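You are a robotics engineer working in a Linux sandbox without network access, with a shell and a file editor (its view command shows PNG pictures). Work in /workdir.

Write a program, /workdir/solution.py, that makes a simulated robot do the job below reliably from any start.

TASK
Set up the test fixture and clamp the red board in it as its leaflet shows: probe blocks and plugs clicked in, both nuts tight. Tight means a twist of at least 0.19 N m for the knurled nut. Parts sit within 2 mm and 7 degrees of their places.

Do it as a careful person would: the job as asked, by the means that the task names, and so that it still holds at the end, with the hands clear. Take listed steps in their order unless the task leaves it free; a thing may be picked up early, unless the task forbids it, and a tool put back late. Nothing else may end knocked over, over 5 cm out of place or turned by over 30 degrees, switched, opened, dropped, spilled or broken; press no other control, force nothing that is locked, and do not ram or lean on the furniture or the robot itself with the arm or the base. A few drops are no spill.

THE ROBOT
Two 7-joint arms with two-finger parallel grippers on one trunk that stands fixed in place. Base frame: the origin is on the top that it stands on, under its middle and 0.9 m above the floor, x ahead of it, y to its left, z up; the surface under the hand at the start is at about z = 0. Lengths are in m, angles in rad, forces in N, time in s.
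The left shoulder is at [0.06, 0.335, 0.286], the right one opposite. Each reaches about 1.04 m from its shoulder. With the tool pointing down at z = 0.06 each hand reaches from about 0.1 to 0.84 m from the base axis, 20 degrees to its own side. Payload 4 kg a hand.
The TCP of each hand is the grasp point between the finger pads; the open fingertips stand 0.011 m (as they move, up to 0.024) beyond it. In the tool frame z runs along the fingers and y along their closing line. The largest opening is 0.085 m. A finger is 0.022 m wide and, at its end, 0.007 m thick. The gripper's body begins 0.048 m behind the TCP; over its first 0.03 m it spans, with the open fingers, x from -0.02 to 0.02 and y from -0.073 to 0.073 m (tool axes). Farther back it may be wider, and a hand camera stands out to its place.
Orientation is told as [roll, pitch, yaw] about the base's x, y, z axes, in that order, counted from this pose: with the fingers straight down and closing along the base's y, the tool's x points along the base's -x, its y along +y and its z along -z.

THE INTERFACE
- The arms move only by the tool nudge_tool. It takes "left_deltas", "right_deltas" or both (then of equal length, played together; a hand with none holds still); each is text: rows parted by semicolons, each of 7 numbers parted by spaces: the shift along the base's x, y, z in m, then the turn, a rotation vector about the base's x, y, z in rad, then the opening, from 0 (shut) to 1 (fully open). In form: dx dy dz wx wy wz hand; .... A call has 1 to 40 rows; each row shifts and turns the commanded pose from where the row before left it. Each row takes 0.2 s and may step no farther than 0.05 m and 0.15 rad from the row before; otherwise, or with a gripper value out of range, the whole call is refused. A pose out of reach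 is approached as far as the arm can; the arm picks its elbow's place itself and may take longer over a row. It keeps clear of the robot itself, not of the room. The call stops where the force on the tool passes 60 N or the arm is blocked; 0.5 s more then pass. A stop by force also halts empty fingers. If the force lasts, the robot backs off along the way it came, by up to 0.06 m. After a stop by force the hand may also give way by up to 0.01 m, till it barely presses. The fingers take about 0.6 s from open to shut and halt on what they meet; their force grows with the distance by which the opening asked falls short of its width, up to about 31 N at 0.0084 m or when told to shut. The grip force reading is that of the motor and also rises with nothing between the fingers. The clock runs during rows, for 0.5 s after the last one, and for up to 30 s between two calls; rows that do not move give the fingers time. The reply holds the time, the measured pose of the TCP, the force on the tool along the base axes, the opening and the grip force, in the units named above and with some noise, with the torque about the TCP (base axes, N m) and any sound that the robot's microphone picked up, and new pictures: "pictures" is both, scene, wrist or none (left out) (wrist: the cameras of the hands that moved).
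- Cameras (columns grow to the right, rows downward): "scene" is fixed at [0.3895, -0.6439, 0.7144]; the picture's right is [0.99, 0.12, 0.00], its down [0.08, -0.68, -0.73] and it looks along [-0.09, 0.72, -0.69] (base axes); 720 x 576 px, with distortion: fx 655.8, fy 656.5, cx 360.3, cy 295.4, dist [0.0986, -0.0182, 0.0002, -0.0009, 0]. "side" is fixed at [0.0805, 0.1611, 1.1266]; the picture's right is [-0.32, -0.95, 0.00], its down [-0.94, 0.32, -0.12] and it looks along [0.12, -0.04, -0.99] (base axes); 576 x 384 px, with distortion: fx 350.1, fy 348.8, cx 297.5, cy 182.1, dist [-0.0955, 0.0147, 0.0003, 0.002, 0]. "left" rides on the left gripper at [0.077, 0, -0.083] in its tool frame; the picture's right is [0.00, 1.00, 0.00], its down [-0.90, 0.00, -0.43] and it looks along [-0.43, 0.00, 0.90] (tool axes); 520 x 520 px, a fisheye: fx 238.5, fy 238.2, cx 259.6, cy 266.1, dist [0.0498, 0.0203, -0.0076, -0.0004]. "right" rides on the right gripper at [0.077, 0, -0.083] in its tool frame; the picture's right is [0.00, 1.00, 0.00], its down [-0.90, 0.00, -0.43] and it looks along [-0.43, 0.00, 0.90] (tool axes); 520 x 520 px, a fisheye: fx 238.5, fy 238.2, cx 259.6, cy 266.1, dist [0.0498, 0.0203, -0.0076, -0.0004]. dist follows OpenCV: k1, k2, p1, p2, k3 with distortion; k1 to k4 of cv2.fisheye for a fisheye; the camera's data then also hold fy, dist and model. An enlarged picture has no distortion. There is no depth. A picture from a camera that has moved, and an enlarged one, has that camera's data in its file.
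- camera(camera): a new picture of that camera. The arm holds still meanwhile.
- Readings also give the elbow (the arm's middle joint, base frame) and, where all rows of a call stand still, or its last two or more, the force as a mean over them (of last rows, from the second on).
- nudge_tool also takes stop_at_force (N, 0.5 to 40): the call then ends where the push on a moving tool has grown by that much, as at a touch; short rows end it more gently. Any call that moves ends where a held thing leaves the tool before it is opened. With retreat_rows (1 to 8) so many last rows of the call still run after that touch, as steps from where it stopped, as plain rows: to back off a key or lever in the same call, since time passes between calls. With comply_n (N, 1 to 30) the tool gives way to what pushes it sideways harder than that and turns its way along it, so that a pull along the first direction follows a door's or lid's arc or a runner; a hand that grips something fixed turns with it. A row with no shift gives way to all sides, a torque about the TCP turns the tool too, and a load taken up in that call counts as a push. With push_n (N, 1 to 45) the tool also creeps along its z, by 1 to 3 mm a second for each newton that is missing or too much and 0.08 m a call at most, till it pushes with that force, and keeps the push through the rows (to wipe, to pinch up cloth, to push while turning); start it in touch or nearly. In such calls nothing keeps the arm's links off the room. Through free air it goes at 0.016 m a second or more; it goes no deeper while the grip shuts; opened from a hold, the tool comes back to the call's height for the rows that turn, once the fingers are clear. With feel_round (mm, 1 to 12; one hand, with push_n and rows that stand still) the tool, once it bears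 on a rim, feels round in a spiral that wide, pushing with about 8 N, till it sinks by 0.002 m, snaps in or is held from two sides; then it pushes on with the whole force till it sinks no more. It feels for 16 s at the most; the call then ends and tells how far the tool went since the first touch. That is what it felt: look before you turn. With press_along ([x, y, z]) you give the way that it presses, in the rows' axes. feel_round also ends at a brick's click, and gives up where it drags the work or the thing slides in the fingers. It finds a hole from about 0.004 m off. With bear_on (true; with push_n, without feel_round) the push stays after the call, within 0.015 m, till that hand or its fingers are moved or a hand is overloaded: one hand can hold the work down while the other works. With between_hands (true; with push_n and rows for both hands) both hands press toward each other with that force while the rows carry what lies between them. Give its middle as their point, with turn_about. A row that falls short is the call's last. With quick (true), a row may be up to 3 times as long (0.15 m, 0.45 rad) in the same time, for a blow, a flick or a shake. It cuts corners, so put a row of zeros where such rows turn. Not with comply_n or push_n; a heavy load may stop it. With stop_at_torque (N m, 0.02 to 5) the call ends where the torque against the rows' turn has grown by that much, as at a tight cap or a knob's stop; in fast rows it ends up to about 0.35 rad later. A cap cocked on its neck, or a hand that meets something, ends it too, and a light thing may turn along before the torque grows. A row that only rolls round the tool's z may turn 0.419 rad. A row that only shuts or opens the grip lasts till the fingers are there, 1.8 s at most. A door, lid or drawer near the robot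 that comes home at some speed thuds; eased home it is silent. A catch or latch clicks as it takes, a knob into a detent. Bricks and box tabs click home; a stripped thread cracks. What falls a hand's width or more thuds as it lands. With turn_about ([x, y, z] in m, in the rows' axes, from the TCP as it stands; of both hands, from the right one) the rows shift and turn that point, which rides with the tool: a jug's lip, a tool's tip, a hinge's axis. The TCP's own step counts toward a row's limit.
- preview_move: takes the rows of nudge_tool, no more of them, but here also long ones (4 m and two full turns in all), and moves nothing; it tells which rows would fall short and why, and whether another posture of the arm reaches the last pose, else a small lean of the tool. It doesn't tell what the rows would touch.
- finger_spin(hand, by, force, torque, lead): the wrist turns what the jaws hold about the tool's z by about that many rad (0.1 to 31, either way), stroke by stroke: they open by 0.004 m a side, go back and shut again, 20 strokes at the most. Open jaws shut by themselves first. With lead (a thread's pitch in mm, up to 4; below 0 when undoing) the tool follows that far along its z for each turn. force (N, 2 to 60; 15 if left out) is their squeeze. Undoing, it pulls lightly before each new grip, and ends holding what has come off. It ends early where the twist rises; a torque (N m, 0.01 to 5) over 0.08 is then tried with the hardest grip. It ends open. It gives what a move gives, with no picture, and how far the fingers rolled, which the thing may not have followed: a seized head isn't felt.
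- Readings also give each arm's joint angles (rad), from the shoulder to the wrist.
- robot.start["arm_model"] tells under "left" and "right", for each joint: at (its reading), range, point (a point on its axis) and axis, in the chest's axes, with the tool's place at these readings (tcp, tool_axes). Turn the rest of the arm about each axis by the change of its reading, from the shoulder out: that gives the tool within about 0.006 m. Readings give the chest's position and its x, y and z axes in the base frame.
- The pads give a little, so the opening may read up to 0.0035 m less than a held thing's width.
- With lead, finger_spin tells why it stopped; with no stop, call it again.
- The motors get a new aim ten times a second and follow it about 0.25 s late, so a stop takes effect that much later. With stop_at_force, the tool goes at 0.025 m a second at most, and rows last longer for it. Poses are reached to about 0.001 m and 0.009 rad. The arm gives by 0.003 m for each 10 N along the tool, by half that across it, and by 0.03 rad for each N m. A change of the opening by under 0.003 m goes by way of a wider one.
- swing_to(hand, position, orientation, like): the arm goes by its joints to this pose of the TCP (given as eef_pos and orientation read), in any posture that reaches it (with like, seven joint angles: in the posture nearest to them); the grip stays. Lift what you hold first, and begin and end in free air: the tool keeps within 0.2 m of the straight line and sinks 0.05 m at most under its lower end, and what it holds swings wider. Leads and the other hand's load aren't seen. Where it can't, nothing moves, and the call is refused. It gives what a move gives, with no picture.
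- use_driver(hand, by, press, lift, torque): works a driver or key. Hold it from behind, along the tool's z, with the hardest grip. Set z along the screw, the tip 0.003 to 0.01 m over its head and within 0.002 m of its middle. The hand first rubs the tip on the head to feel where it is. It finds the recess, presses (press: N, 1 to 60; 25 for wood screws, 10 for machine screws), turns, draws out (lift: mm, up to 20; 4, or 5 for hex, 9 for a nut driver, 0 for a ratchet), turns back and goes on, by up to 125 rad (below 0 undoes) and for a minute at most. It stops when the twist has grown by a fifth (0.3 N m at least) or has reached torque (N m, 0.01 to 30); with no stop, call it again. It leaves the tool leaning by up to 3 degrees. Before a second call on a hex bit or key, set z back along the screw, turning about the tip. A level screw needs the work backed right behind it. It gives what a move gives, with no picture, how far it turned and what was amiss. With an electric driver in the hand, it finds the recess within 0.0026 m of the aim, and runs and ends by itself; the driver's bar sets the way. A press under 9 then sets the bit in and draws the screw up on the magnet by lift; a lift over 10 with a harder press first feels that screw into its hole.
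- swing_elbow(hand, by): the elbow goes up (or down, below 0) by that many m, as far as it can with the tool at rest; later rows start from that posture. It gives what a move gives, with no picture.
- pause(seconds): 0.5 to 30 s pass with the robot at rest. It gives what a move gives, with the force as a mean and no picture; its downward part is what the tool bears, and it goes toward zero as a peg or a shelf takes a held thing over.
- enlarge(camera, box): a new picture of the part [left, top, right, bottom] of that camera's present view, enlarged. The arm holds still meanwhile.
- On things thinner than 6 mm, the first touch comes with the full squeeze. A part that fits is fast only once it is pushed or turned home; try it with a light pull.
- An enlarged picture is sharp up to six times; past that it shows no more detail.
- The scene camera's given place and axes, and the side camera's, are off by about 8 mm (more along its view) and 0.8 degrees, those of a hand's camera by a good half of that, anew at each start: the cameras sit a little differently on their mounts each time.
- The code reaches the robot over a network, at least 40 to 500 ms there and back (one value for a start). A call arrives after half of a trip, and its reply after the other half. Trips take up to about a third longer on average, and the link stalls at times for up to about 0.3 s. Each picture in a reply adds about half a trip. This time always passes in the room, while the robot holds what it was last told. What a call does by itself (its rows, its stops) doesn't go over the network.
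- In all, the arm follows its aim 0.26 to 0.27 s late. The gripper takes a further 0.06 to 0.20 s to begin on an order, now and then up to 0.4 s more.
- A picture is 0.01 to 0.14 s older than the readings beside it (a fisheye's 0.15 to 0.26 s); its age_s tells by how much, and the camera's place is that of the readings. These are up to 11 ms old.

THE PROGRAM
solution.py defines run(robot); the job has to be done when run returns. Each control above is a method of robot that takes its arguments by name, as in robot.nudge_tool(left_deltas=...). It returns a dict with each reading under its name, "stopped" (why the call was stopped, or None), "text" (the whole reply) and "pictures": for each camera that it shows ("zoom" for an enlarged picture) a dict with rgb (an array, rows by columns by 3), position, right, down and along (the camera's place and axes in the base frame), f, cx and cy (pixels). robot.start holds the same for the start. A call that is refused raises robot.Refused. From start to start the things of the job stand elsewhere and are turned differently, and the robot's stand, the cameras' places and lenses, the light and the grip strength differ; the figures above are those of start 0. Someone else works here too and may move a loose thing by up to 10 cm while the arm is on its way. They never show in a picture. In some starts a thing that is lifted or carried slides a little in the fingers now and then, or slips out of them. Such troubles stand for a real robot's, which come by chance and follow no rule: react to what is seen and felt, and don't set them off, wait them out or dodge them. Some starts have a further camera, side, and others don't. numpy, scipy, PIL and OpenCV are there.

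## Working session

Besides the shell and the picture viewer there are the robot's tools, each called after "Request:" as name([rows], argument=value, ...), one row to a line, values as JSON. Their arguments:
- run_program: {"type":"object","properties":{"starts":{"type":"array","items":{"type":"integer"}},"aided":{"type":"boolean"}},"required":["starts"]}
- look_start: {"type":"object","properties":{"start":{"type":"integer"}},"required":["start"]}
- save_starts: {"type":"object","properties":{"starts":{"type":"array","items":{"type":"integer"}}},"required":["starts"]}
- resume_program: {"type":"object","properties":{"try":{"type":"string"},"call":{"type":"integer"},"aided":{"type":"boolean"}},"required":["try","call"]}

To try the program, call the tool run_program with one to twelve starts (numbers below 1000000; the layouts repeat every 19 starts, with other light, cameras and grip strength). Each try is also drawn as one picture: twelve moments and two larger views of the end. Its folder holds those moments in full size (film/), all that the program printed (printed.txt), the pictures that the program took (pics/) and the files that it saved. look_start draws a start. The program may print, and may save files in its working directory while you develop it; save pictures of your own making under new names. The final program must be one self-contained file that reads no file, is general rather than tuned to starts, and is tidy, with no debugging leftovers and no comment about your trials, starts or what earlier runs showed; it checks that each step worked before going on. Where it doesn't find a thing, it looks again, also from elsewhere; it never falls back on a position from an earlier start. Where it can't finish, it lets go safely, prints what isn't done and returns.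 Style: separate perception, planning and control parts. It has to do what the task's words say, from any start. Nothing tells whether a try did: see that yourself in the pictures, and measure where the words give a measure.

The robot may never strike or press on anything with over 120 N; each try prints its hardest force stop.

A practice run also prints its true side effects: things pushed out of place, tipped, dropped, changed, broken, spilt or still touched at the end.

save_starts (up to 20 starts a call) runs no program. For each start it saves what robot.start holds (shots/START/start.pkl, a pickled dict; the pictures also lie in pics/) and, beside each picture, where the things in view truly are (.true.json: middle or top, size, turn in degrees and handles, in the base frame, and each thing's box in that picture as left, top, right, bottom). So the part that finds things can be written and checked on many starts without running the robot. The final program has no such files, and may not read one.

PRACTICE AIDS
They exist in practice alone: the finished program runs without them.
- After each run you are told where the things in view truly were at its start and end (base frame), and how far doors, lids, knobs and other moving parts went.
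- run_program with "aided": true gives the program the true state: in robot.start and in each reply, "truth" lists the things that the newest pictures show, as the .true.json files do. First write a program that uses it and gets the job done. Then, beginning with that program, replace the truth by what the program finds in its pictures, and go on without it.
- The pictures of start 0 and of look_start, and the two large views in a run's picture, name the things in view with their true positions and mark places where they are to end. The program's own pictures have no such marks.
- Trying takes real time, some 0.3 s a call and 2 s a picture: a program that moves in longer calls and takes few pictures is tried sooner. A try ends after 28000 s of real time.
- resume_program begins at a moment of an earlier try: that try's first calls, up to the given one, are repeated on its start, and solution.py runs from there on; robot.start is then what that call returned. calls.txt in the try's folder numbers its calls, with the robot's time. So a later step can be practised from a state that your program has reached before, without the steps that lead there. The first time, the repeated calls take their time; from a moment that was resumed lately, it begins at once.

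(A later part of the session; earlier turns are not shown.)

```bash
cd /workdir; cat src/g_job.py
```

```text
# ======================================================================================================================
# The job
# ======================================================================================================================

class Job:
    """Surveys the bench and fits the parts in the leaflet's order, checking each step."""

    GOES = 28

    def __init__(self, robot):
        self.hands = [Hand(robot, side) for side in ("left", "right")]
        self.busy, self.eyes = self.hands[1], []
        spotted = spot_fixture([hand.lens for hand in self.hands])
        if spotted.score < SURE:
            spotted = max(spotted, spot_fixture([View(robot.start["pictures"]["scene"])]), key=lambda fit: fit.score)
        self.world = World([hand.arm for hand in self.hands], spotted.pose)

    # ---- moving about

    def other(self, hand):
        return self.hands[hand is self.hands[0]]

    def travel(self, hand, goal):
        """Takes the hand to the goal by a clear route: the other arm makes way or, if it cannot, is gone round."""
        for round_other, clearance in ((False, 0.005), (True, 0)):
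            solids = self.world.solids(hand.arm) + (self.other(hand).solids() if round_other else [])
            way = hand.arm.route(hand.pose, goal, hand.balls(), solids)
            if way is not None and self.make_way(hand, way, 0.04) > clearance:
                break
        else:
            raise Trouble(f"there is no clear route for the {hand.side} hand")
        self.busy = hand
        if not hand.play(way, still=2):
            raise Trouble(f"the {hand.side} hand was stopped on its way")

    def make_way(self, busy, way, margin):
        """Parks the idle arm, unless it keeps the margin from the busy arm's way already.  Returns the clearance."""
        def clearance(solids):
            return min(margin + 0.04, 0.05 * busy.arm.room(way, balls, solids).min())

        idle, balls = self.other(busy), busy.balls()
        balls[:, 4] = 0.05
        present = clearance(idle.solids())
        if present < margin:
            parks, solids = self.world.parks[idle.arm], self.world.solids(idle.arm)
            gains = np.array([clearance(idle.arm.solids(park)) - 0.002 * idle.effort(park) for park in parks]) - present
            gains -= idle.arm.cost(parks, idle.balls(), solids) / 50
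            for k in np.argsort(-gains)[:(gains > 0.005).sum()]:
                route = idle.arm.route(idle.pose, parks[k], idle.balls(), solids + busy.solids())
                if route is not None and idle.play(route):
                    break
        return clearance(idle.solids())

    # ---- looking round

    def scan(self, low, high):
        """Takes the hands high over the bench between two corners.  Yields each lookout's hand, wide view and tiles."""
        places, body = Chart(low, high, 0.035).points().reshape(-1, 3), self.world.body()
        choices = [(hand, pose) for hand in self.hands for pose in hand.arm.lookouts(self.world.solids(hand.arm))]
        chosen = choose_lookouts(np.array([pose for _, pose in choices]), places, body, 3, self.eyes)
        while chosen:
            chosen.sort(key=lambda k: choices[k][0].effort(choices[k][1]) + 9 * (choices[k][0] is not self.busy))
            hand, pose = choices[chosen.pop(0)]
            hand.opening = FULL_OPENING
            self.eyes.append((pose @ CAMERA)[:3, 3])
            try:
                self.travel(hand, pose)
            except Trouble:
                continue
            cover = body + self.other(hand).solids()
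            wide = hand.picture(None, cover)
            wide.white = bench_white(wide.rgb)
            yield hand, wide, hand.tiles(places[sight(pose, places, body) > 0], cover)

    def survey(self):
        """Looks over the whole bench: finds the fixture, how the cameras sit, the furnishings and the parts."""
        for _ in range(3):
            world, shots, closeups = self.world, [], ([], [])
            for hand, wide, tiles in self.scan(*world.area):
                shots.append((hand, wide, tiles))
                closeups[self.hands.index(hand)].append(hand.look(around(FIXTURE, world.fixture, 0.02), wide.cover))
            mounts, world.fixture, count = calibrate(closeups, world.fixture)
            if count >= 2:
                break
            self.world = World(world.arms, spot_fixture([wide for _, wide, _ in shots]).pose)
        else:
            raise Trouble("the fixture was not found")
        for hand, mount in zip(self.hands, mounts):
            hand.mount = mount
        for hand, wide, tiles in shots:
            for view in (wide, *tiles):
                view.pose = view.given @ hand.mount
        world.furnishings = find_furnishings([wide for _, wide, _ in shots], world.middle, world.fixture)
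        self.find_parts(shots, *world.area)
        for hand in (self.busy, self.other(self.busy)):
            with contextlib.suppress(Trouble):
                if not self.calibrate(hand):
                    self.find_fixture(hand)
                    self.calibrate(hand)

    def find_parts(self, shots, low, high):
        world, chart = self.world, Chart(low, high, 0.7 * MM)
        views = [overhead(wide, tiles, chart) for _, wide, tiles in shots]
        search = Search(views, chart, world.body() + world.cover() + [(FIXTURE, world.fixture)], world.doubts)
        world.note(search.find(world.lost()))

    def search(self, part):
        """Looks for a lost part: in turn round the place where it was, farther from there, and all over the bench."""
        low, high = self.world.area
        part.searches += 1
        if part.place is not None and part.searches % 3:
            low, high = (np.clip(part.place + a * 0.15 * (part.searches % 3), low, high) for a in SIDES)
        shots = list(self.scan(low, high))
        if shots:
            self.find_parts(shots, low, high)
        if part.pose is None:
            raise Trouble("it was not found")

    def circle(self, hand, points, distances, cover):
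        """Views of the points from these distances, each from another side."""
        hand.opening, views, taken = FULL_OPENING, [], []
        for distance in distances:
            poses, costs = viewpoints(hand.arm, points.mean(0), distance, self.world.solids(hand.arm))
            costs += 0.1 * np.abs(hand.arm.joints(poses)[1][:, 4] - hand.arm.joints(hand.pose[None])[1][0, 4])
            costs -= [min([1.1] + [gap(pose, before)[1] for before in taken]) for pose in poses]
            for k in np.argsort(costs)[:min(4, np.isfinite(costs).sum())]:
                with contextlib.suppress(Trouble):
                    self.travel(hand, poses[k])
                    views.append(hand.look(points, cover))
                    taken.append(hand.pose)
                    break
        if not views:
            raise Trouble(f"the {hand.side} hand cannot get a close look")
        return views

    def calibrate(self, hand):
        """Looks at the bare fixture to learn exactly how the hand's camera sits on its mount.  Tells whether it did."""
        world = self.world
        views = self.circle(hand, around(FIXTURE, world.fixture, 0.01), (0.33, 0.24, 0.3, 0.24, 0.27), world.known_parts())
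        mounts, fixture, count = calibrate([views], world.fixture)
        if count >= 3:
            hand.mount, world.fixture = mounts[0], fixture
        return count >= 3

    def find_fixture(self, hand):
        """Looks down from high up for a fixture that may have been moved."""
        world = self.world
        self.travel(hand, shifted(hand.pose, max(0, 0.22 - hand.pose[2, 3]) * Z))
        pose = sought([hand.picture()], FIXTURE, world.fixture, grid(0.13, 0.006), 0.006, np.arange(-12, 13) * 0.05)
        fit = fit_fixture([hand.look(around(FIXTURE, pose, 0.02), hand.load())], pose, 0.01)
        if fit.score > (LIKELY + SURE) / 2:
            world.fixture = levelled(fit.pose)

    # ---- the steps for one part

    def inspect(self, hand, part, transfer, margin):
        """Views of a part with this margin, from beside and then from above its grip."""
        world, hover = self.world, shifted(transfer.pick, HOVER * Z)
        hand.opening, views = transfer.grip.opening, []
        steps = np.array([0.02 * Z + turn(Z * k * np.pi / 6) @ X * size for size in (0.07, 0.035) for k in range(12)])
        asides = np.array([shifted(hover, step) for step in steps])
        costs = hand.arm.cost(asides, hand_balls(hand.opening), world.solids(hand.arm))
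        costs += (unit(steps) @ hover[:3, 0]).clip(0) - 30 * length_of(steps)
        for pose in [asides[costs.argmin()]] * int(np.isfinite(costs.min())) + [hover]:
            self.travel(hand, pose)
            views.append(hand.look(around(part.kind.shape, part.pose, margin), world.cover(part)))
        return views

    def measure(self, part, views):
        """Notes how a part lies in the views."""
        world, views = self.world, [view.behind(FIXTURE, self.world.fixture) for view in views]
        fit = confirm(views, *part.sort, part.pose)
        for rival in world.rivals(part) if fit.score else []:
            seen = fit_instead(views, *rival.sort, part.kind, fit)
            if seen and seen.score > rival.standard:
                rival.pose, fit.score = seen.pose, 0.0
                break
        if fit.score < 0.36:
            world.doubt(part)
            raise Trouble("it is not where it was")
        part.pose, part.place, part.searches = fit.pose, fit.pose[:3, 3], 0
        sunk = distance_from(world.things(part), apply(fit.pose, part.kind.shape.hull)).min() < -3 * MM
        unclear = sunk or fit.score < part.standard or tilt(fit.pose) > 0.3
        part.vague = unclear and not lies_flat(part.kind, fit.pose) and not world.in_place(part)

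    def reconsider(self, part):
        """Looks closely at a part that seems to lie where it cannot be gripped.  Returns a transfer for it."""
        world, points = self.world, around(part.kind.shape, part.pose, 0.02)
        hand = min(self.hands, key=lambda hand: length_of(hand.arm.shoulder - points[0]))
        self.measure(part, self.circle(hand, points, (0.2, 0.2), world.cover(part)))
        transfer = world.plan(part, hand.arm)
        if transfer is None:
            world.doubt(part)
            raise Trouble("there is no way to grip it")
        return transfer

    def follow_fixture(self, views):
        """Notes where the fixture stands in close views, and tells whether they show it."""
        seen = fit_fixture(views, self.world.fixture, 0.01)
        if seen.score > LIKELY:
            self.world.fixture = levelled(seen.pose)
        return seen.score > LIKELY

    def sits(self, part, views):
        """Whether the views show the part in its seat."""
        world = self.world
        self.follow_fixture([view.behind(part.kind.shape, world.seat(part)) for view in views])
        fit = fit_seated([view.behind(FIXTURE, world.fixture) for view in views], part.kind, world.seat(part))
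        return fit.score > 0.42 and part.is_home(inverse(world.fixture) @ fit.pose)

    def take(self, hand, part, grip):
        """Comes down on a part and grips it."""
        pick, hand.clicks = part.pose @ grip.tool, 0
        hand.go(shifted(pick, 0.025 * Z), 0.02)
        if not hand.settle(pick, stop_at_force=6) and gap(hand.pose, pick)[0] > 3 * MM:
            if len(part.failed_grips) % 3 == 0:
                self.world.doubt(part)
            raise Trouble("the fingers met something")
        hand.grip(0)
        if hand.holds(0):
            self.world.doubt(part)
        if not hand.holds(grip.width):
            raise Trouble("the fingers missed it")
        in_hand = shifted(inverse(grip.tool), apply(inverse(hand.pose), pick[:3, 3]) * [1, 0, 1])
        hand.held, hand.gripped = (part.kind.shape, in_hand), grip.width
        part.pose, part.vague, part.fast = None, False, False

    def aim(self, hand, part, goal):
        """The tool's pose in which the held part is at the goal, which is given in the fixture's frame; or None."""
        world, [(shape, expected)] = self.world, hand.load()
        wide = hand.look(around(shape, world.seat(part), 0.06), world.known_parts() + hand.load())
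        if not self.follow_fixture([wide]):
            self.find_fixture(hand)
            return None
        close = hand.look(around(shape, expected, 0.012), world.things())
        held = fit_held(close, part.kind, hand.pose @ hand.held[1], hand.pose)
        if held.score < part.standard:
            raise Trouble("it does not sit between the fingers as it should")
        hand.held = shape, inverse(hand.pose) @ held.pose
        return world.fixture @ goal @ inverse(hand.held[1])

    def drive(self, hand, part, level, feel):
        """Pushes the held part down, feeling round if it does not go straight in, and tells whether it went in.

        The hand is at the level when the part is home.  Only an upright hand pushes harder for a catch to take.
        """
        def height():
            return (hand.pose[2, 3] - level) / MM - kind.thread

        def clicked():
            return kind.clicks and hand.clicks > 0

        kind = part.kind
        hand.press(LIGHT_PUSH)
        if not clicked():
            hand.press(kind.push, feel if height() > 2 else None)
        sunk = height() < min((kind.entry - kind.thread) / 3, 5)
        if sunk and kind.clicks and not clicked() and hand.pose[2, 2] < -0.98 and part.rechecks != 1:
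            hand.press(1.4 * kind.push)
        return sunk or clicked()

    def insert(self, hand, part, transfer):
        """Carries the held part over its seat and pushes it in.  Returns the hand's level for the part being home."""
        world, short = self.world, transfer.grip.short
        goal, entry = shifted(inverse(world.fixture) @ transfer.goal, short * Z), part.kind.entry * MM - short
        for feel in (3, 4, 5):
            self.travel(hand, shifted(world.fixture @ goal @ inverse(hand.held[1]), (entry + STANDOFF) * Z))
            hand.check_hold()
            home, hand.clicks = self.aim(hand, part, goal), 0
            if home is not None:
                hand.settle(shifted(home, (entry + 3 * MM) * Z), stop_at_force=LIGHT_PUSH)
                hand.check_hold()
                if self.drive(hand, part, home[2, 3], feel):
                    return home[2, 3]
                hand.check_hold()
                hand.go(frame([*hand.pose[:2, 3], home[2, 3] + entry + STANDOFF], hand.pose[:3, :3]), 0.01)
        raise Trouble("it does not go in")

    def let_go(self, hand, part):
        """Opens the fingers and lifts the hand clear."""
        part.pose, hand.held = hand.pose @ hand.held[1], None
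        hand.grip(max(hand.opening, hand.gripped + PLAY_TO_LEAVE))
        hand.go(shifted(hand.pose, 0.04 * Z), 0.02)
        hand.raise_elbow()

    def lay_down(self, hand, part, goal):
        """Carries the held part to a goal on the bench."""
        place = goal @ inverse(hand.held[1])
        self.travel(hand, shifted(place, 0.03 * Z))
        hand.check_hold()
        hand.go(shifted(place, 8 * MM * Z), 0.01, stop_at_force=3)
        hand.press(2)
        self.let_go(hand, part)

    def seat(self, hand, part, transfer, level):
        """Seats the held part and checks it.  A level is given if it stands in its seat already.

        A part that does not click there is drawn out and put in anew, except at its first recheck.
        """
        world, kind = self.world, part.kind
        pushed = level is not None and self.drive(hand, part, level, 2)
        if pushed and part.rechecks == 1:
            hand.clicks = 1
        if not pushed or kind.clicks and hand.clicks < 1:
            level = self.insert(hand, part, transfer)
        part.fast = hand.tighten(level) if kind.thread else not transfer.grip.short
        self.let_go(hand, part)
        if kind.clicks and hand.clicks < 1:
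            part.fast = False
            raise Trouble("its catch does not hold")
        if part.fast:
            view = hand.look(around(kind.shape, world.seat(part), 0.04), world.known_parts(part))
            part.seated = self.sits(part, [view])

    def approach(self, hand, part, transfer):
        """Brings the hand over a part and looks at it closely.  A part that is fast may then prove to be seated."""
        world = self.world
        self.make_way(hand, np.array([transfer.pick, transfer.goal @ transfer.grip.tool]), 0.1)
        at_seat = length_of((part.pose - world.seat(part))[:3, 3]) < 0.015
        views = self.inspect(hand, part, transfer, 0.04 if at_seat else 0.015)
        part.seated = at_seat and self.sits(part, views) and part.fast
        if not part.seated:
            self.measure(part, views)
            part.seated = part.fast and part.is_home(inverse(world.fixture) @ part.pose)

    def fit(self, part):
        """One go at a part: it is seated, or laid down for a better grip, or found to lie otherwise than thought."""
        world = self.world
        if part.pose is None:
            self.search(part)
        transfer = world.plan(part, self.busy.arm) or self.reconsider(part)
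        hand, grip = self.hands[world.arms.index(transfer.arm)], transfer.grip
        part.failed_grips.append((hand.arm, transfer.pick))
        self.approach(hand, part, transfer)
        distance, angle = gap(transfer.pick, part.pose @ grip.tool)
        if part.seated or distance > 5 * MM or angle > 0.15 or part.vague and transfer.seating:
            part.failed_grips.pop()
            return
        in_place, above = world.in_place(part), world.misfit(part)[1]
        self.take(hand, part, grip)
        part.failed_grips[-1] = hand.arm, transfer.goal @ grip.tool
        if transfer.seating:
            self.seat(hand, part, transfer, hand.pose[2, 3] - above if in_place else None)
        else:
            self.lay_down(hand, part, transfer.goal)
        part.failed_grips.pop()

    def recover(self, part):
        """After a trouble, lays down what a hand still holds and lifts the hand clear."""
        hand, world = self.busy, self.world
        for goal in world.set_downs(hand.arm, part, hand.pose, hand.held[1], hand.gripped) if hand.carries() else []:
            if hand.carries():
                with contextlib.suppress(Trouble):
                    self.lay_down(hand, part, goal)
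        if hand.carries():
            hand.go(shifted(hand.pose, -hand.pose[2, 3] * Z), 0.01, stop_at_force=3)
            self.let_go(hand, part)
        if hand.held:
            world.lose(part)
            part.place, hand.held = hand.pose[:3, 3], None
        if hand.opening == 0:
            hand.grip(min(hand.width + 0.015, FULL_OPENING))
        if hand.pose[2, 3] < 0.14:
            hand.go(shifted(hand.pose, 0.05 * Z), 0.02)
        hand.raise_elbow()

    def work(self):
        """Fits the parts in their order.  Raises Trouble if one of them cannot be fitted."""
        reasons = {}
        while part := next((part for part in self.world.parts if not part.seated), None):
            if part.goes == self.GOES:
                raise Trouble(f"{part.name}: {reasons.get(part, 'it is not seen in its seat')}")
            part.goes += 1
            try:
                self.fit(part)
            except Trouble as trouble:
                reasons[part] = trouble
                self.recover(part)
            if part.seated:
                self.world.check_catches(sum(hand.catches for hand in self.hands), part)

    def withdraw(self):
        """Takes both hands up and clear of the work."""
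        for hand in self.hands:
            if hand.pose[2, 3] < 0.2:
                with contextlib.suppress(Trouble):
                    self.travel(hand, shifted(hand.pose, (0.24 - hand.pose[2, 3]) * Z))


def run(robot):
    job = Job(robot)
    try:
        job.survey()
        job.work()
    except Trouble as trouble:
        print(f"Stopped ({trouble}).")
    job.withdraw()
    left = [part.name for part in job.world.parts if not part.seated]
    left += ["a catch that was heard to let go"] * job.world.open_catches
    print(f"Not done: {', '.join(left)}." if left else "Done: the board is clamped in the fixture.")
```

```bash
cd /workdir; cat src/a_base.py src/b_things.py
```

```text
"""Set up the bed-of-nails test fixture and clamp the red board in it.

The file has these parts: geometry, the things of the job, perception, planning, control and the job itself.
Lengths are in metres and poses are 4 x 4 matrices in the robot's base frame, unless a comment says otherwise.
"""
import contextlib
import copy
import itertools
import re
from dataclasses import dataclass, field

import cv2
import numpy as np
from scipy.optimize import least_squares
from scipy.spatial.transform import Rotation

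# ======================================================================================================================
# Geometry
# ======================================================================================================================

MM = 0.001
X, Y, Z = np.eye(3)


def dot(a, b):
    return np.einsum("...i,...i->...", a, b)


def length_of(v):
    return np.sqrt(dot(v, v))


def unit(v):
    return v / (length_of(v)[..., None] + 1e-12)


def turn(vector):
    """The rotation matrix of a rotation vector."""
    return cv2.Rodrigues(np.asarray(vector, float))[0]


def turn_vector(rotation):
    return Rotation.from_matrix(rotation).as_rotvec()


def turn_onto(a, b):
    """The smallest rotation that takes the unit vector a to the unit vector b."""
    axis = np.cross(a, b)
    if np.linalg.norm(axis) < 1e-9:
        axis = np.cross(a, X if abs(a[0]) < 0.9 else Y)
    return turn(unit(axis) * np.arccos(np.clip(a @ b, -1, 1)))


def frame(position=(0, 0, 0), rotation=np.eye(3)):
    pose = np.eye(4)
    pose[:3, :3], pose[:3, 3] = rotation, position
    return pose


def inverse(pose):
    return frame(-pose[:3, :3].T @ pose[:3, 3], pose[:3, :3].T)


def apply(pose, points):
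    return np.asarray(points) @ pose[:3, :3].T + pose[:3, 3]


def shifted(pose, step):
    return frame(pose[:3, 3] + step, pose[:3, :3])


def heading(vector):
    return np.arctan2(vector[..., 1], vector[..., 0])


def tilt(pose):
    """The angle between a pose's z axis and the vertical."""
    return np.arccos(np.clip(pose[2, 2], -1, 1))


def levelled(pose):
    """The upright pose on the bench that is nearest to this one."""
    return frame(pose[:3, 3] * [1, 1, 0], turn(heading(pose[:3, 0]) * Z))


def gap(a, b):
    """The distance and the angle between two poses."""
    return np.linalg.norm(a[:3, 3] - b[:3, 3]), np.linalg.norm(turn_vector(a[:3, :3] @ b[:3, :3].T))


class Shape:
    """A rigid body of upright boxes and cylinders with flat marks on it, given in millimetres.

    boxes, panes, fillings: (x, y, foot, top, length, width); panes are see-through, and fillings also have no edges.
    rounds: (x, y, foot, top, radius).  circles: (x, y, z, radius).  oblongs: (x, y, z, length, width).
    pitch: the spacing of points on its edges.
    """

    def __init__(self, boxes=(), rounds=(), panes=(), fillings=(), circles=(), oblongs=(), pitch=1.5):
        self.boxes, self.panes, self.fillings = (np.reshape(b, (-1, 6)) * MM for b in (boxes, panes, fillings))
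        self.rounds = np.reshape(rounds, (-1, 5)) * MM
        self.pitch = pitch * MM
        pieces, hull = [], [self._corners(x, y, top, length, width) for x, y, _, top, length, width in self.fillings]
        for x, y, foot, top, length, width in [*self.boxes, *self.panes]:
            low, high = self._corners(x, y, foot, length, width), self._corners(x, y, top, length, width)
            pieces += self._loop(low) + self._loop(high) + [self._line(a, b) for a, b in zip(low, high)]
            hull += [low, high]
        for x, y, foot, top, radius in self.rounds:
            rims = [self._circle(x, y, z, radius) for z in (foot, top)]
            pieces += rims
            hull += [points for points, _ in rims]
        pieces += [self._circle(*c) for c in np.reshape(circles, (-1, 4)) * MM]
        for oblong in np.reshape(oblongs, (-1, 5)) * MM:
            pieces += self._loop(self._corners(*oblong))
        self.points, self.tangents = (np.vstack(a) for a in zip(*pieces))
        self.hull = np.vstack(hull)
        self.middle = (self.hull.min(0) + self.hull.max(0)) / 2
        self.reach = np.linalg.norm(self.hull - self.middle, axis=1).max()

    @staticmethod
    def _corners(x, y, z, length, width):
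        return np.array([[x + a * length / 2, y + b * width / 2, z] for a, b in ((-1, -1), (1, -1), (1, 1), (-1, 1))])

    def _line(self, a, b):
        n = min(max(round(length_of(b - a) / self.pitch), 1), 24)
        return a + (np.arange(0.5, n) / n)[:, None] * (b - a), np.ones((n, 1)) * unit(b - a)

    def _loop(self, corners):
        return [self._line(a, b) for a, b in zip(corners, np.roll(corners, -1, 0))]

    def _circle(self, x, y, z, radius):
        angles = np.linspace(0, 2 * np.pi, max(12, round(2 * np.pi * radius / self.pitch)), endpoint=False)
        out = np.c_[np.cos(angles), np.sin(angles), 0 * angles]
        return [x, y, z] + radius * out, np.cross(Z, out)

    def edges(self, eye):
        """Points and tangents of the edges and outlines that are in view from the eye (all in the shape's frame)."""
        pieces = [(self.points, self.tangents)]
        for x, y, foot, top, radius in self.rounds:
            to_eye = eye - [x, y, 0]
            spread = np.arccos(min(1, radius / (np.hypot(*to_eye[:2]) + 1e-9)))
            for angle in heading(to_eye) + np.array([-spread, spread]):
                side = np.array([x + radius * np.cos(angle), y + radius * np.sin(angle), 0])
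                pieces.append(self._line(side + foot * Z, side + top * Z))
        points, tangents = (np.vstack(a) for a in zip(*pieces))
        keep = ~self.hides(points, eye) & (np.abs(dot(tangents, unit(eye - points))) < 0.93)
        return points[keep], tangents[keep]

    def hides(self, points, eye, margin=-0.1 * MM):
        """Which points have the shape, grown by the margin, between themselves and the eye."""
        hidden, start = np.zeros(len(points), bool), np.ascontiguousarray(points.T)
        way = eye[:, None] - start + 1e-12
        for x, y, foot, top, length, width in self.boxes:
            low = (np.array([[x - length / 2], [y - width / 2], [foot]]) - margin - start) / way
            high = (np.array([[x + length / 2], [y + width / 2], [top]]) + margin - start) / way
            hidden |= np.minimum(low, high).max(0, initial=0) < np.maximum(low, high).min(0, initial=1)
        for x, y, foot, top, radius in self.rounds:
            low, high = (foot - margin - start[2]) / way[2], (top + margin - start[2]) / way[2]
            first, last = np.maximum(np.minimum(low, high), 0), np.minimum(np.maximum(low, high), 1)
            u, v = start[0] - x, start[1] - y
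            nearest = np.minimum(np.maximum(-(u * way[0] + v * way[1]) / (way[0] ** 2 + way[1] ** 2), first), last)
            hidden |= (first < last) & (np.hypot(u + nearest * way[0], v + nearest * way[1]) < radius + margin)
        return hidden

    def distance(self, points):
        """The signed distance of points (in the shape's frame) from its surface."""
        x, y, z = np.moveaxis(points, -1, 0)
        excesses = [(abs(x - b[0]) - b[4] / 2, abs(y - b[1]) - b[5] / 2, np.maximum(b[2] - z, z - b[3]))
                    for b in [*self.boxes, *self.panes, *self.fillings]]
        excesses += [(np.hypot(x - r[0], y - r[1]) - r[4], np.maximum(r[2] - z, z - r[3])) for r in self.rounds]
        nearest = np.full(x.shape, np.inf)
        for excess in map(np.array, excesses):
            nearest = np.minimum(nearest, np.sqrt((excess.clip(0) ** 2).sum(0)) + excess.max(0).clip(None, 0))
        return nearest

    def resting(self, rotation, x, y, level=0.0):
        """The pose with this rotation in which the middle is over (x, y) and the lowest point is at the level."""
        middle = rotation @ self.middle
        return frame([x - middle[0], y - middle[1], level - (self.hull @ rotation[2]).min()], rotation)


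def distance_from(solids, points):
    """The distance of the points from the nearest of the solids, which are (shape, pose) pairs."""
    return np.min([shape.distance(apply(inverse(pose), points)) for shape, pose in solids], axis=0)


# ======================================================================================================================
# The things of the job and the leaflet's steps (sizes in millimetres)
# ======================================================================================================================

SIDES = (-1, 1)
LEDGE, DECK, STUD_TOP, TRAY = 26, 36, 95, 13

BENCH = Shape(boxes=[(0, 0, -500, 0, 5000, 5000)], pitch=5000)

# The fixture's frame lies on the bench under its middle: x runs to the leaflet's right, y away from the sockets.
FIXTURE = Shape(
    boxes=[(0, 0, 0, 24, 219.5, 169.5), (0, 18, 24, DECK, 214, 116)]
    + [(34 * a, -66.3, 24, 33.4, 33, 13.5) for a in SIDES],
    fillings=[(0, 0, 24, LEDGE, 216, 166)],
    rounds=[(92 * a, 18, DECK, STUD_TOP - 1.5, 3) for a in SIDES],
    circles=[(56 * a, 18 + 32 * b, DECK, r) for a in SIDES for b in SIDES for r in (3, 6.05)],
    oblongs=[(24 * a, 18 + 19 * b, DECK, 24.5, 10.5) for a in SIDES for b in SIDES], pitch=2.5)

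# Colours as (hue in degrees, its tolerance, least and most saturation, least and most brightness), the bench being white.
COLOURS = {"deck": (44, 10, 0.25, 0.5, 0.55, 1.3), "ledge": (212, 15, 0.17, 0.42, 0.25, 0.8),
           "red": (0, 12, 0.25, 1, 0.2, 3), "orange": (22, 9, 0.42, 1, 0.3, 3), "yellow": (44, 12, 0.47, 1, 0.25, 3),
           "blue": (224, 15, 0.38, 1, 0.25, 3), "purple": (265, 20, 0.25, 1, 0.2, 3), "black": (0, 180, 0, 0.3, 0, 0.3),
           "dark": (0, 180, 0, 0.25, 0, 0.5), "pane": (205, 15, 0.04, 0.16, 0.7, 1.2),
           "pale": (0, 180, 0, 0.18, 0.5, 3), "steel": (220, 80, 0.01, 0.18, 0.3, 3), "white": (45, 80, 0.005, 0.18, 0.4, 3)}

# The leaflet's frame lies in the middle of its lower edge, with y running up the sheet.
LEAFLET = Shape(boxes=[(0, 150, -2, 0, 421, 300)], pitch=8,
                oblongs=[(0, 137.5, 0, 402, 263), (0, 138, 0, 402, 88), (0, 181.5, 0, 202, 175)])
LEAFLET_STAND = Shape(boxes=[(0, 150, -250, 0, 430, 300)], pitch=100)
BIN = Shape(panes=[(0, 0, 0, 102, 160, 204)], pitch=8)
SPOOL = Shape(rounds=[(0, 0, 0, 48, 30)], circles=[(0, 0, z, 30.2) for z in (3, 45)], pitch=4)
LARGE_TRAY, SMALL_TRAY = (Shape(boxes=[(0, 0, 0, TRAY, *size)], pitch=6) for size in ((209, 149), (88, 199)))

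# What stands round the work: about where it is sought (m ahead of the robot and left of the fixture), its stance and
# how far from there it may be.
FURNISHINGS = [(LEAFLET, (0.56, 0, 0), turn(-Z * np.pi / 2) @ turn(X * np.pi / 3), 0.2),
               (BIN, (0.38, -0.58, 0), np.eye(3), 0.15), *[(SPOOL, (0.18, -0.56, 0), np.eye(3), 0.15)] * 2,
               (LARGE_TRAY, (0.33, 0.24, 0), np.eye(3), 0.17), (SMALL_TRAY, (0.25, -0.27, 0), np.eye(3), 0.17)]

ON_SIDE = (turn(X * np.pi / 2), turn(Y * np.pi / 2))
ON_HEAD = turn(X * np.pi)


@dataclass(frozen=True, eq=False)
class Kind:
    """A kind of part.  Its frame lies under its middle when it stands as it does in the fixture.

    hold: (foot, top, length, width) of the piece that the fingers take.  floor: how far down they may reach on it.
    yaws: in how many ways it fits its place.  rests: the other ways in which it can lie on the bench.
    entry: its way down from the first touch to its seat.  push: the force that seats it, in N.
    fair: the share of its edges that a close picture has to bear out for a pose to be relied on.
    clicks: it has a catch.  thread: the last part of its way down, for which it has to be screwed.
    """
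    shape: Shape
    hold: tuple
    floor: float
    yaws: int
    rests: tuple
    entry: float
    push: float
    fair: float
    clicks: bool = False
    thread: float = 0

    @property
    def round(self):
        return self.yaws > 2

    @property
    def large(self):
        return self.shape.reach > 0.05

    @property
    def core(self):
        """The middle of the hold."""
        return Z * (self.hold[0] + self.hold[1]) / 2 * MM

    def level(self, pose):
        """The height of the part's lowest point."""
        return apply(pose, self.shape.hull)[:, 2].min()

    def reversed(self, pose):
        """The pose in which the part looks much the same, but lies the other way round."""
        return pose @ frame(self.core, turn(np.pi * (Z if self.large else X))) @ frame(-self.core)


STEM, COLLAR, TIP = (0, 0, 0, 9.3, 2.8), (0, 0, 9.3, 24.6, 5.95), (0, 0, 24.6, 29.5, 1.9)
PIN_TIP = Shape(rounds=[TIP], pitch=0.5)
BLOCK = Kind(Shape(boxes=[(0, 0, 0, 7.6, 24, 10), (0, 0, 7.6, 18.9, 29.7, 15.8)], fillings=[(0, 0, 18.9, 23.2, 22, 8.5)]),
             hold=(7.6, 18.9, 29.7, 15.8), floor=9.5, yaws=2, rests=(*ON_SIDE, ON_HEAD),
             entry=7.6, push=25, fair=0.58, clicks=True)
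PIN = Kind(Shape(rounds=[STEM, COLLAR, TIP], pitch=1),
           hold=(9.3, 24.6, 12, 12), floor=10.8, yaws=24, rests=ON_SIDE[:1], entry=9, push=10, fair=0.53)
POST = Kind(Shape(rounds=[STEM, COLLAR], pitch=1),
            hold=(9.3, 24.6, 12, 12), floor=10.8, yaws=24, rests=(ON_SIDE[0], ON_HEAD), entry=9, push=10, fair=0.5)
BOARD = Kind(Shape(boxes=[(0, 0, 0, 1.6, 128, 80), (0, 0, 1.6, 14.2, 26.4, 20.5), (-8, -32.5, 1.6, 9.5, 44, 6.8)],
                   circles=[(56 * a, 32 * a, 1.6, r) for a in SIDES for r in (2.24, 4.2)],
                   oblongs=[(-37.7, 4, 3, 11, 11), (36, 4, 3, 11, 11)], pitch=2),
             hold=(1.6, 14.2, 26.4, 20.5), floor=4, yaws=1, rests=(), entry=6.4, push=8, fair=0.47)
SLEEVE = Kind(Shape(rounds=[(0, 0, 0, 39.8, 8.9)], circles=[(0, 0, z, 3.45) for z in (0, 39.8)]),
              hold=(14, 39.8, 17.8, 17.8), floor=16, yaws=24, rests=ON_SIDE[:1], entry=STUD_TOP - DECK, push=8, fair=0.58)
PLATE = Kind(Shape(boxes=[(0, 0, 30, 51.7, 48.8, 16.3)], panes=[(0, 0, 22, 30, 214, 84)],
                   rounds=[(40 * a, 22 * b, 0, 22, 4) for a in SIDES for b in SIDES],
                   circles=[(92 * a, 0, z, 3.6) for a in SIDES for z in (22, 30)], pitch=2),
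             hold=(30, 51.7, 48.8, 16.3), floor=33, yaws=2, rests=(), entry=19, push=8, fair=0.38)
NUT = Kind(Shape(rounds=[(0, 0, 0, 4.5, 6.5), (0, 0, 4.5, 15.2, 12.6)], circles=[(0, 0, z, 3.3) for z in (0, 15)]),
           hold=(4.5, 15, 26, 26), floor=4.5, yaws=24, rests=(ON_SIDE[0], ON_HEAD),
           entry=11, push=8, fair=0.56, thread=4.8)
PLUG = Kind(Shape(boxes=[(0, 0, 0, 8.4, 27, 8), (0, 0, 8.4, 30.7, 34.2, 14)]),
            hold=(8.4, 30.7, 34, 14.5), floor=14, yaws=2, rests=(*ON_SIDE, ON_HEAD),
            entry=5.4, push=25, fair=0.45, clicks=True)


@dataclass(eq=False)
class Part:
    """A part and its seat in the fixture's frame.

    pose: where it lies, in the base frame, or None while it is held or lost.  place: where it was last known to be.
    vague: it lies on something else, so askew or so hard to make out that its pose is in doubt.
    fast: it was felt to go home, to click or to be tight.  seated: it was then also seen in its seat.
    rechecks: how often it has been pushed home again in the search for a catch that let go.
    """
    name: str
    kind: Kind
    colour: str
    seat: tuple
    pose: np.ndarray = None
    place: np.ndarray = None
    vague: bool = False
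    fast: bool = False
    seated: bool = False
    goes: int = 0
    searches: int = 0
    rechecks: int = 0
    failed_grips: list = field(default_factory=list)

    @property
    def sort(self):
        return self.kind, self.colour

    @property
    def home(self):
        return frame(np.array(self.seat) * MM)

    @property
    def standard(self):
        """The score asked of a fit of this part.  It is lowered with each go, as the light may be poor."""
        return max(0.27, self.kind.fair - 0.015 * self.goes)

    def misfit(self, pose):
        """How far a pose in the fixture's frame is beside the seat and above it, and by what angle it is off."""
        off, sector = apply(pose, self.kind.core) - apply(self.home, self.kind.core), 2 * np.pi / self.kind.yaws
        yaw = 0 if self.kind.round else (heading(pose[:3, 0]) + sector / 2) % sector - sector / 2
        return length_of(off[:2]), off[2], max(tilt(pose), abs(yaw))

    def is_home(self, pose):
        """Whether a pose in the fixture's frame is that of the seat, with no corner standing up."""
        beside, above, angle = self.misfit(pose)
        rises = (apply(pose, self.kind.shape.hull) - apply(self.home, self.kind.shape.hull))[:, 2]
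        return beside < 1.8 * MM and above < 2 * MM and rises.max() < 3 * MM and angle < 0.1


def leaflet_steps():
    """The parts in the leaflet's order."""
    return [Part("red probe block", BLOCK, "red", (-24, 37, 28.4)),
            Part("yellow probe block", BLOCK, "yellow", (24, 37, 28.4)),
            Part("blue probe block", BLOCK, "blue", (-24, -1, 28.4)),
            Part("orange probe block", BLOCK, "orange", (24, -1, 28.4)),
            Part("front locating pin", PIN, "steel", (-56, -14, 27)),
            Part("back locating pin", PIN, "steel", (56, 50, 27)),
            Part("back support post", POST, "white", (-56, 50, 27)),
            Part("front support post", POST, "white", (56, -14, 27)),
            Part("red board", BOARD, "red", (0, 18, 52.1)),
            Part("left stop sleeve", SLEEVE, "black", (-92, 18, DECK)),
            Part("right stop sleeve", SLEEVE, "black", (92, 18, DECK)),
            Part("pressure plate", PLATE, "dark", (0, 18, 54)),
            Part("left knurled nut", NUT, "yellow", (-92, 18, 84)),
            Part("right knurled nut", NUT, "yellow", (92, 18, 84)),
            Part("purple plug", PLUG, "purple", (-34, -66.3, 28)),
            Part("white plug", PLUG, "white", (34, -66.3, 28))]
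```

```bash
cd /workdir; cat src/c_view.py; cat dev/t3.py
```

```text
# ======================================================================================================================
# Perception: pictures, and fitting shapes to their edges
# ======================================================================================================================

def bench_white(rgb):
    """The colour of the bench, which is the largest bright thing in a wide picture."""
    pixels = rgb[::3, ::3].reshape(-1, 3).astype(np.float32)
    brightness = pixels.sum(1)
    low, high = np.percentile(brightness, [75, 92])
    return np.median(pixels[(brightness >= low) & (brightness <= high)], axis=0)


class View:
    """A picture with its camera.

    mount corrects the camera's given pose, cover lists the (shape, pose) pairs that may stand in front of things,
    white is the colour in which this camera shows the bench, and filled marks the pixels that hold something.
    """

    def __init__(self, picture, mount=np.eye(4), cover=(), white=None, filled=None):
        left, _, right = np.linalg.svd(np.array([picture[k] for k in ("right", "down", "along")]).T)
        self.given = frame(picture["position"], left @ right)
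        self.pose = self.given @ mount
        self.focal = np.array([picture["f"], picture.get("fy", picture["f"])])
        self.centre = np.array([picture["cx"], picture["cy"]])
        self.fisheye = np.array(picture["dist"], float) if picture.get("model") == "fisheye" else None
        self.rgb = picture["rgb"]
        self.cover = list(cover)
        self.white = bench_white(self.rgb) if white is None else white
        self.filled = np.ones(self.rgb.shape[:2], np.uint8) if filled is None else filled.astype(np.uint8)
        if self.fisheye is not None:
            self.filled = cv2.circle(0 * self.filled, self.centre.astype(int), int(0.55 * len(self.rgb)), 1, -1)
        self._tensors = {}

    @property
    def eye(self):
        return self.pose[:3, 3]

    def project(self, points):
        local = (points - self.eye) @ self.pose[:3, :3]
        if self.fisheye is None:
            return local[..., :2] / np.maximum(local[..., 2:], 1e-3) * self.focal + self.centre
        off = length_of(local[..., :2])[..., None] + 1e-12
        angle = np.arctan2(off, local[..., 2:])
        bent = angle * np.polyval([*self.fisheye[::-1], 1], np.minimum(angle, 1.5) ** 2)
        return local[..., :2] / off * bent * self.focal + self.centre

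    def rays(self, pixels):
        flat = (np.asarray(pixels, float) - self.centre) / self.focal
        if self.fisheye is None:
            return unit(np.concatenate([flat, np.ones_like(flat[..., :1])], -1)) @ self.pose[:3, :3].T
        angles = np.linspace(0, 1.5, 300)
        angle = np.interp(np.linalg.norm(flat, axis=-1, keepdims=True),
                          angles * np.polyval([*self.fisheye[::-1], 1], angles ** 2), angles)
        return np.concatenate([unit(flat) * np.sin(angle), np.cos(angle)], -1) @ self.pose[:3, :3].T

    def on_level(self, pixels, level):
        rays = self.rays(pixels)
        return self.eye + rays * ((level - self.eye[2]) / np.minimum(rays[..., 2:], -1e-3))

    def pixel_size(self, point):
        return np.linalg.norm(point - self.eye) / self.focal[0]

    def shows(self, points, margin=0.5 * MM):
        """Which points are inside the picture and not covered."""
        pixels = self.project(points)
        inside = (pixels > 3) & (pixels < np.array(self.rgb.shape[1::-1]) - 4)
        shown = inside[..., 0] & inside[..., 1]
        shown[shown] = self.filled[tuple(pixels[shown].astype(int).T[::-1])] > 0
        for shape, pose in self.cover:
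            back = inverse(pose)
            shown[shown] = ~shape.hides(apply(back, points[shown]), apply(back, self.eye), margin)
        return shown

    def behind(self, shape, pose):
        """This view with one more thing that may stand in front."""
        view = copy.copy(self)
        view.cover = self.cover + [(shape, pose)]
        return view

    def around(self, point, radius):
        """The part of this view that shows a ball, with no more cover than may hide some of it."""
        ball = point + radius * np.array(list(itertools.product(np.linspace(-1, 1, 5), repeat=3)))
        pixels, size = self.project(ball), np.array(self.rgb.shape[1::-1])
        low = np.clip(pixels.min(0), 0, size - 16).astype(int)
        high = np.clip(pixels.max(0), low + 16, size).astype(int)
        part, window = copy.copy(self), np.s_[low[1]:high[1], low[0]:high[0]]
        part.rgb, part.filled, part.centre, part._tensors = self.rgb[window], self.filled[window], self.centre - low, {}
        part.cover = [(shape, pose) for shape, pose in self.cover
                      if shape.hides(apply(inverse(pose), ball), apply(inverse(pose), self.eye), radius / 4).any()]
        return part

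    def sample(self, image, pixels):
        flat = pixels.reshape(-1, pixels.shape[-2], 2).astype(np.float32, copy=False)
        values = cv2.remap(image, flat, None, cv2.INTER_LINEAR, borderMode=cv2.BORDER_REPLICATE)
        return values.reshape(*pixels.shape[:-1], *image.shape[2:])

    def colours(self, points):
        """Hue, saturation and brightness at the points, with the bench as white."""
        rgb = self.sample(cv2.blur(self.rgb, (3, 3)), self.project(points)) / self.white
        return cv2.cvtColor(rgb.reshape(-1, 1, 3).astype(np.float32), cv2.COLOR_RGB2HSV).reshape(rgb.shape)

    def tensor(self, blur):
        """Products of the colour gradients (xx, xy, yy) at this blur, and the contrast that counts as an edge."""
        if blur not in self._tensors:
            image = cv2.GaussianBlur(np.log(self.rgb.astype(np.float32) + 25), (0, 0), blur)
            gx, gy = (cv2.Sobel(image, -1, *order, scale=blur / 8) for order in ((1, 0), (0, 1)))
            products = np.dstack([dot(gx, gx), dot(gx, gy), dot(gy, gy)]) / 3
            noise = np.sqrt(np.percentile(products[::4, ::4, 0] + products[::4, ::4, 2], 30))
            self._tensors[blur] = products, max(0.008, 2.8 * noise)
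        return self._tensors[blur]

    def contrast(self, pixels, normals, blur):
        """The contrast across the normals at the pixels, in units of what counts as an edge."""
        products, threshold = self.tensor(blur)
        xx, xy, yy = np.moveaxis(self.sample(products, pixels), -1, 0)
        u, v = np.moveaxis(normals.astype(np.float32), -1, 0)
        across = np.maximum(xx * u * u + 2 * xy * u * v + yy * v * v, 0)
        return np.maximum(np.sqrt(across) - np.sqrt(np.maximum(xx + yy - across, 0)), 0) / threshold


class Outline:
    """The points of a shape's edges that a view shows, with the picture's edges that lie beside them."""

    def __init__(self, view, shape, pose):
        points, tangents = shape.edges(apply(inverse(pose), view.eye))
        shown = view.shows(apply(pose, points))
        self.view, self.points = view, points[shown]
        self.pixels = view.project(apply(pose, self.points))
        along = unit(view.project(apply(pose, self.points + 1e-4 * tangents[shown])) - self.pixels)
        self.normals = along[:, ::-1] * [1, -1]

    def probe(self, reach):
        """Finds the picture's edges within reach (in pixels) of each point: their offsets and their weights."""
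        blur = 1.0 if reach < 14 else 2.0
        steps = np.arange(-np.ceil(reach / blur) - 1, np.ceil(reach / blur) + 2) * blur
        profile = self.view.contrast(self.pixels[:, None] + steps[:, None] * self.normals[:, None],
                                     self.normals[:, None], blur)
        before, here, after = profile[:, :-2], profile[:, 1:-1], profile[:, 2:]
        summits = 0.5 * (after - before) / np.maximum(2 * here - before - after, 1e-6)
        self.offsets = steps[1:-1] + blur * summits.clip(-1, 1)
        self.weights = np.where((here > before) & (here >= after), here ** 2 / (1 + here ** 2), 0)
        self.strengths = self.weights * (1 + 0.3 * np.log1p(here))

    def moved(self, pose):
        return dot(self.view.project(apply(pose, self.points)) - self.pixels, self.normals)

    def pull(self, pose, spread):
        """For each point, how far the picture's edges pull it along its normal, and how firmly."""
        misses = self.offsets - self.moved(pose)[:, None]
        shares = self.strengths * np.exp(-0.5 * (misses / spread) ** 2)
        total = shares.sum(1)
        return (shares * misses).sum(1) / (total + 1e-9), total / (total + 0.2)

    def support(self, spread):
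        return (self.weights * np.exp(-0.5 * (self.offsets / spread) ** 2)).max(1)


@dataclass
class Fit:
    """A fitted pose, the share of the shape's edges that the pictures bear out, and how many points were in view."""
    pose: np.ndarray
    score: float = 0.0
    count: int = 0

    def outdoes(self, other):
        """Whether this fit explains clearly more of the pictures than the other one."""
        bar = max(self.score, other.score) / 2
        return self.count * (self.score - bar) - other.count * (other.score - bar) > 0.03 * max(self.count, other.count)


def outlines(views, shape, pose):
    return [o for o in (Outline(view, shape, pose) for view in views) if len(o.points) >= 8]


def nudged(shape, pose, step):
    """The pose shifted by step[:3] and turned about the shape's middle by step[3:]."""
    middle, rotation = apply(pose, shape.middle), turn(step[3:])
    return frame(middle + step[:3] + rotation @ (pose[:3, 3] - middle), rotation @ pose[:3, :3])


def rate(views, shape, pose):
    supports = [np.zeros(0)]
    for outline in outlines(views, shape, pose):
        spread = max(0.9, 0.3 * MM / outline.view.pixel_size(apply(pose, shape.middle)))
        outline.probe(min(13.0, 3 * spread))
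        supports.append(outline.support(spread))
    supports = np.concatenate(supports)
    return Fit(pose, supports.sum() / (len(supports) + 5), len(supports))


def refine(views, shape, pose, freedom, reach=2 * MM, axes=np.eye(3)):
    """Fits the shape to the edges in the views, starting within reach of the pose.

    freedom gives the likely size of its shifts along, and of its turns about, the three axes.
    """
    basis = np.kron(np.eye(2), axes) * freedom
    step, start = np.zeros(6), pose
    for size in (reach / 2, reach / 5, 0.15 * MM):
        found = outlines(views, shape, pose)
        spreads, slopes = [], []
        trials = [nudged(shape, start, basis @ (step + 0.01 * e)) for e in np.eye(6)]
        for outline in found:
            spreads.append(max(0.8, size / outline.view.pixel_size(apply(pose, shape.middle))))
            outline.probe(3 * spreads[-1])
            slopes.append(np.array([outline.moved(trial) / 0.01 for trial in trials]).T)
        for _ in range(4):
            normal, right = np.eye(6), -step
            for outline, spread, slope in zip(found, spreads, slopes):
                pull, firmness = outline.pull(pose, spread)
                weighted = slope.T * firmness * min(1, 40 / len(pull)) / spread ** 2
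                normal, right = normal + weighted @ slope, right + weighted @ pull
            step = step + np.linalg.solve(normal, right)
            pose = nudged(shape, start, basis @ step)
    return rate(views, shape, pose)


def slide(views, shape, pose, steps, grain):
    """Scores the pose shifted by each of the steps, which are about grain apart."""
    total, count = np.zeros(len(steps)), 5
    for outline in outlines(views, shape, pose):
        middle = apply(pose, shape.middle)
        every = max(1, len(outline.points) // 50)
        blur = min((1.0, 2.0, 4.0), key=lambda b: abs(b - 0.5 * grain / outline.view.pixel_size(middle)))
        if grain > 5 * MM:
            pixels = outline.view.project(apply(pose, outline.points[::every]) + steps[:, None])
        else:
            moves = outline.view.project(middle + steps) - outline.view.project(middle)
            pixels = outline.pixels[::every].astype(np.float32) + moves[:, None].astype(np.float32)
        contrast = outline.view.contrast(pixels, outline.normals[::every], blur)
        contrast *= outline.view.sample(outline.view.filled, pixels)
        total += (contrast ** 2 / (2 + contrast ** 2)).sum(1)
        count += contrast.shape[1]
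    return total / count


def grid(reach, grain, first=X, second=Y):
    line = np.arange(-round(reach / grain), round(reach / grain) + 1) * grain
    return np.array([a * first + b * second for a in line for b in line if np.hypot(a, b) <= reach + grain / 2])
from svy import *
import sys,lib
from multiprocessing import Pool
cv2.setNumThreads(1)
def one(s):
    d=prepared(s); t=time.time(); w=world_of(s,d,False)
    job=Job.__new__(Job); job.world=w; box=[]; note=w.note; w.note=lambda r:(box.extend(r),note(r))
    job.find_parts([(None,x[1],x[2]) for x in d['shots']],*w.area)
    used=[(x.belief,*x.sort,x.pose) for x in box if any(p.pose is x.pose for p in w.parts)]; rest=[x for x in box if not any(p.pose is x.pose for p in w.parts)]
    print(judge(s,used),'| spare',[(KNAME[x.sort[0]],round(float(x.belief),2)) for x in rest][:3],round(time.time()-t),flush=True)
    pickle.dump([p.pose for p in w.parts],open(f'dev/prep/found{s}.pkl','wb'))
with Pool(2) as P: P.map(one,list(map(int,sys.argv[1:])),1)
```

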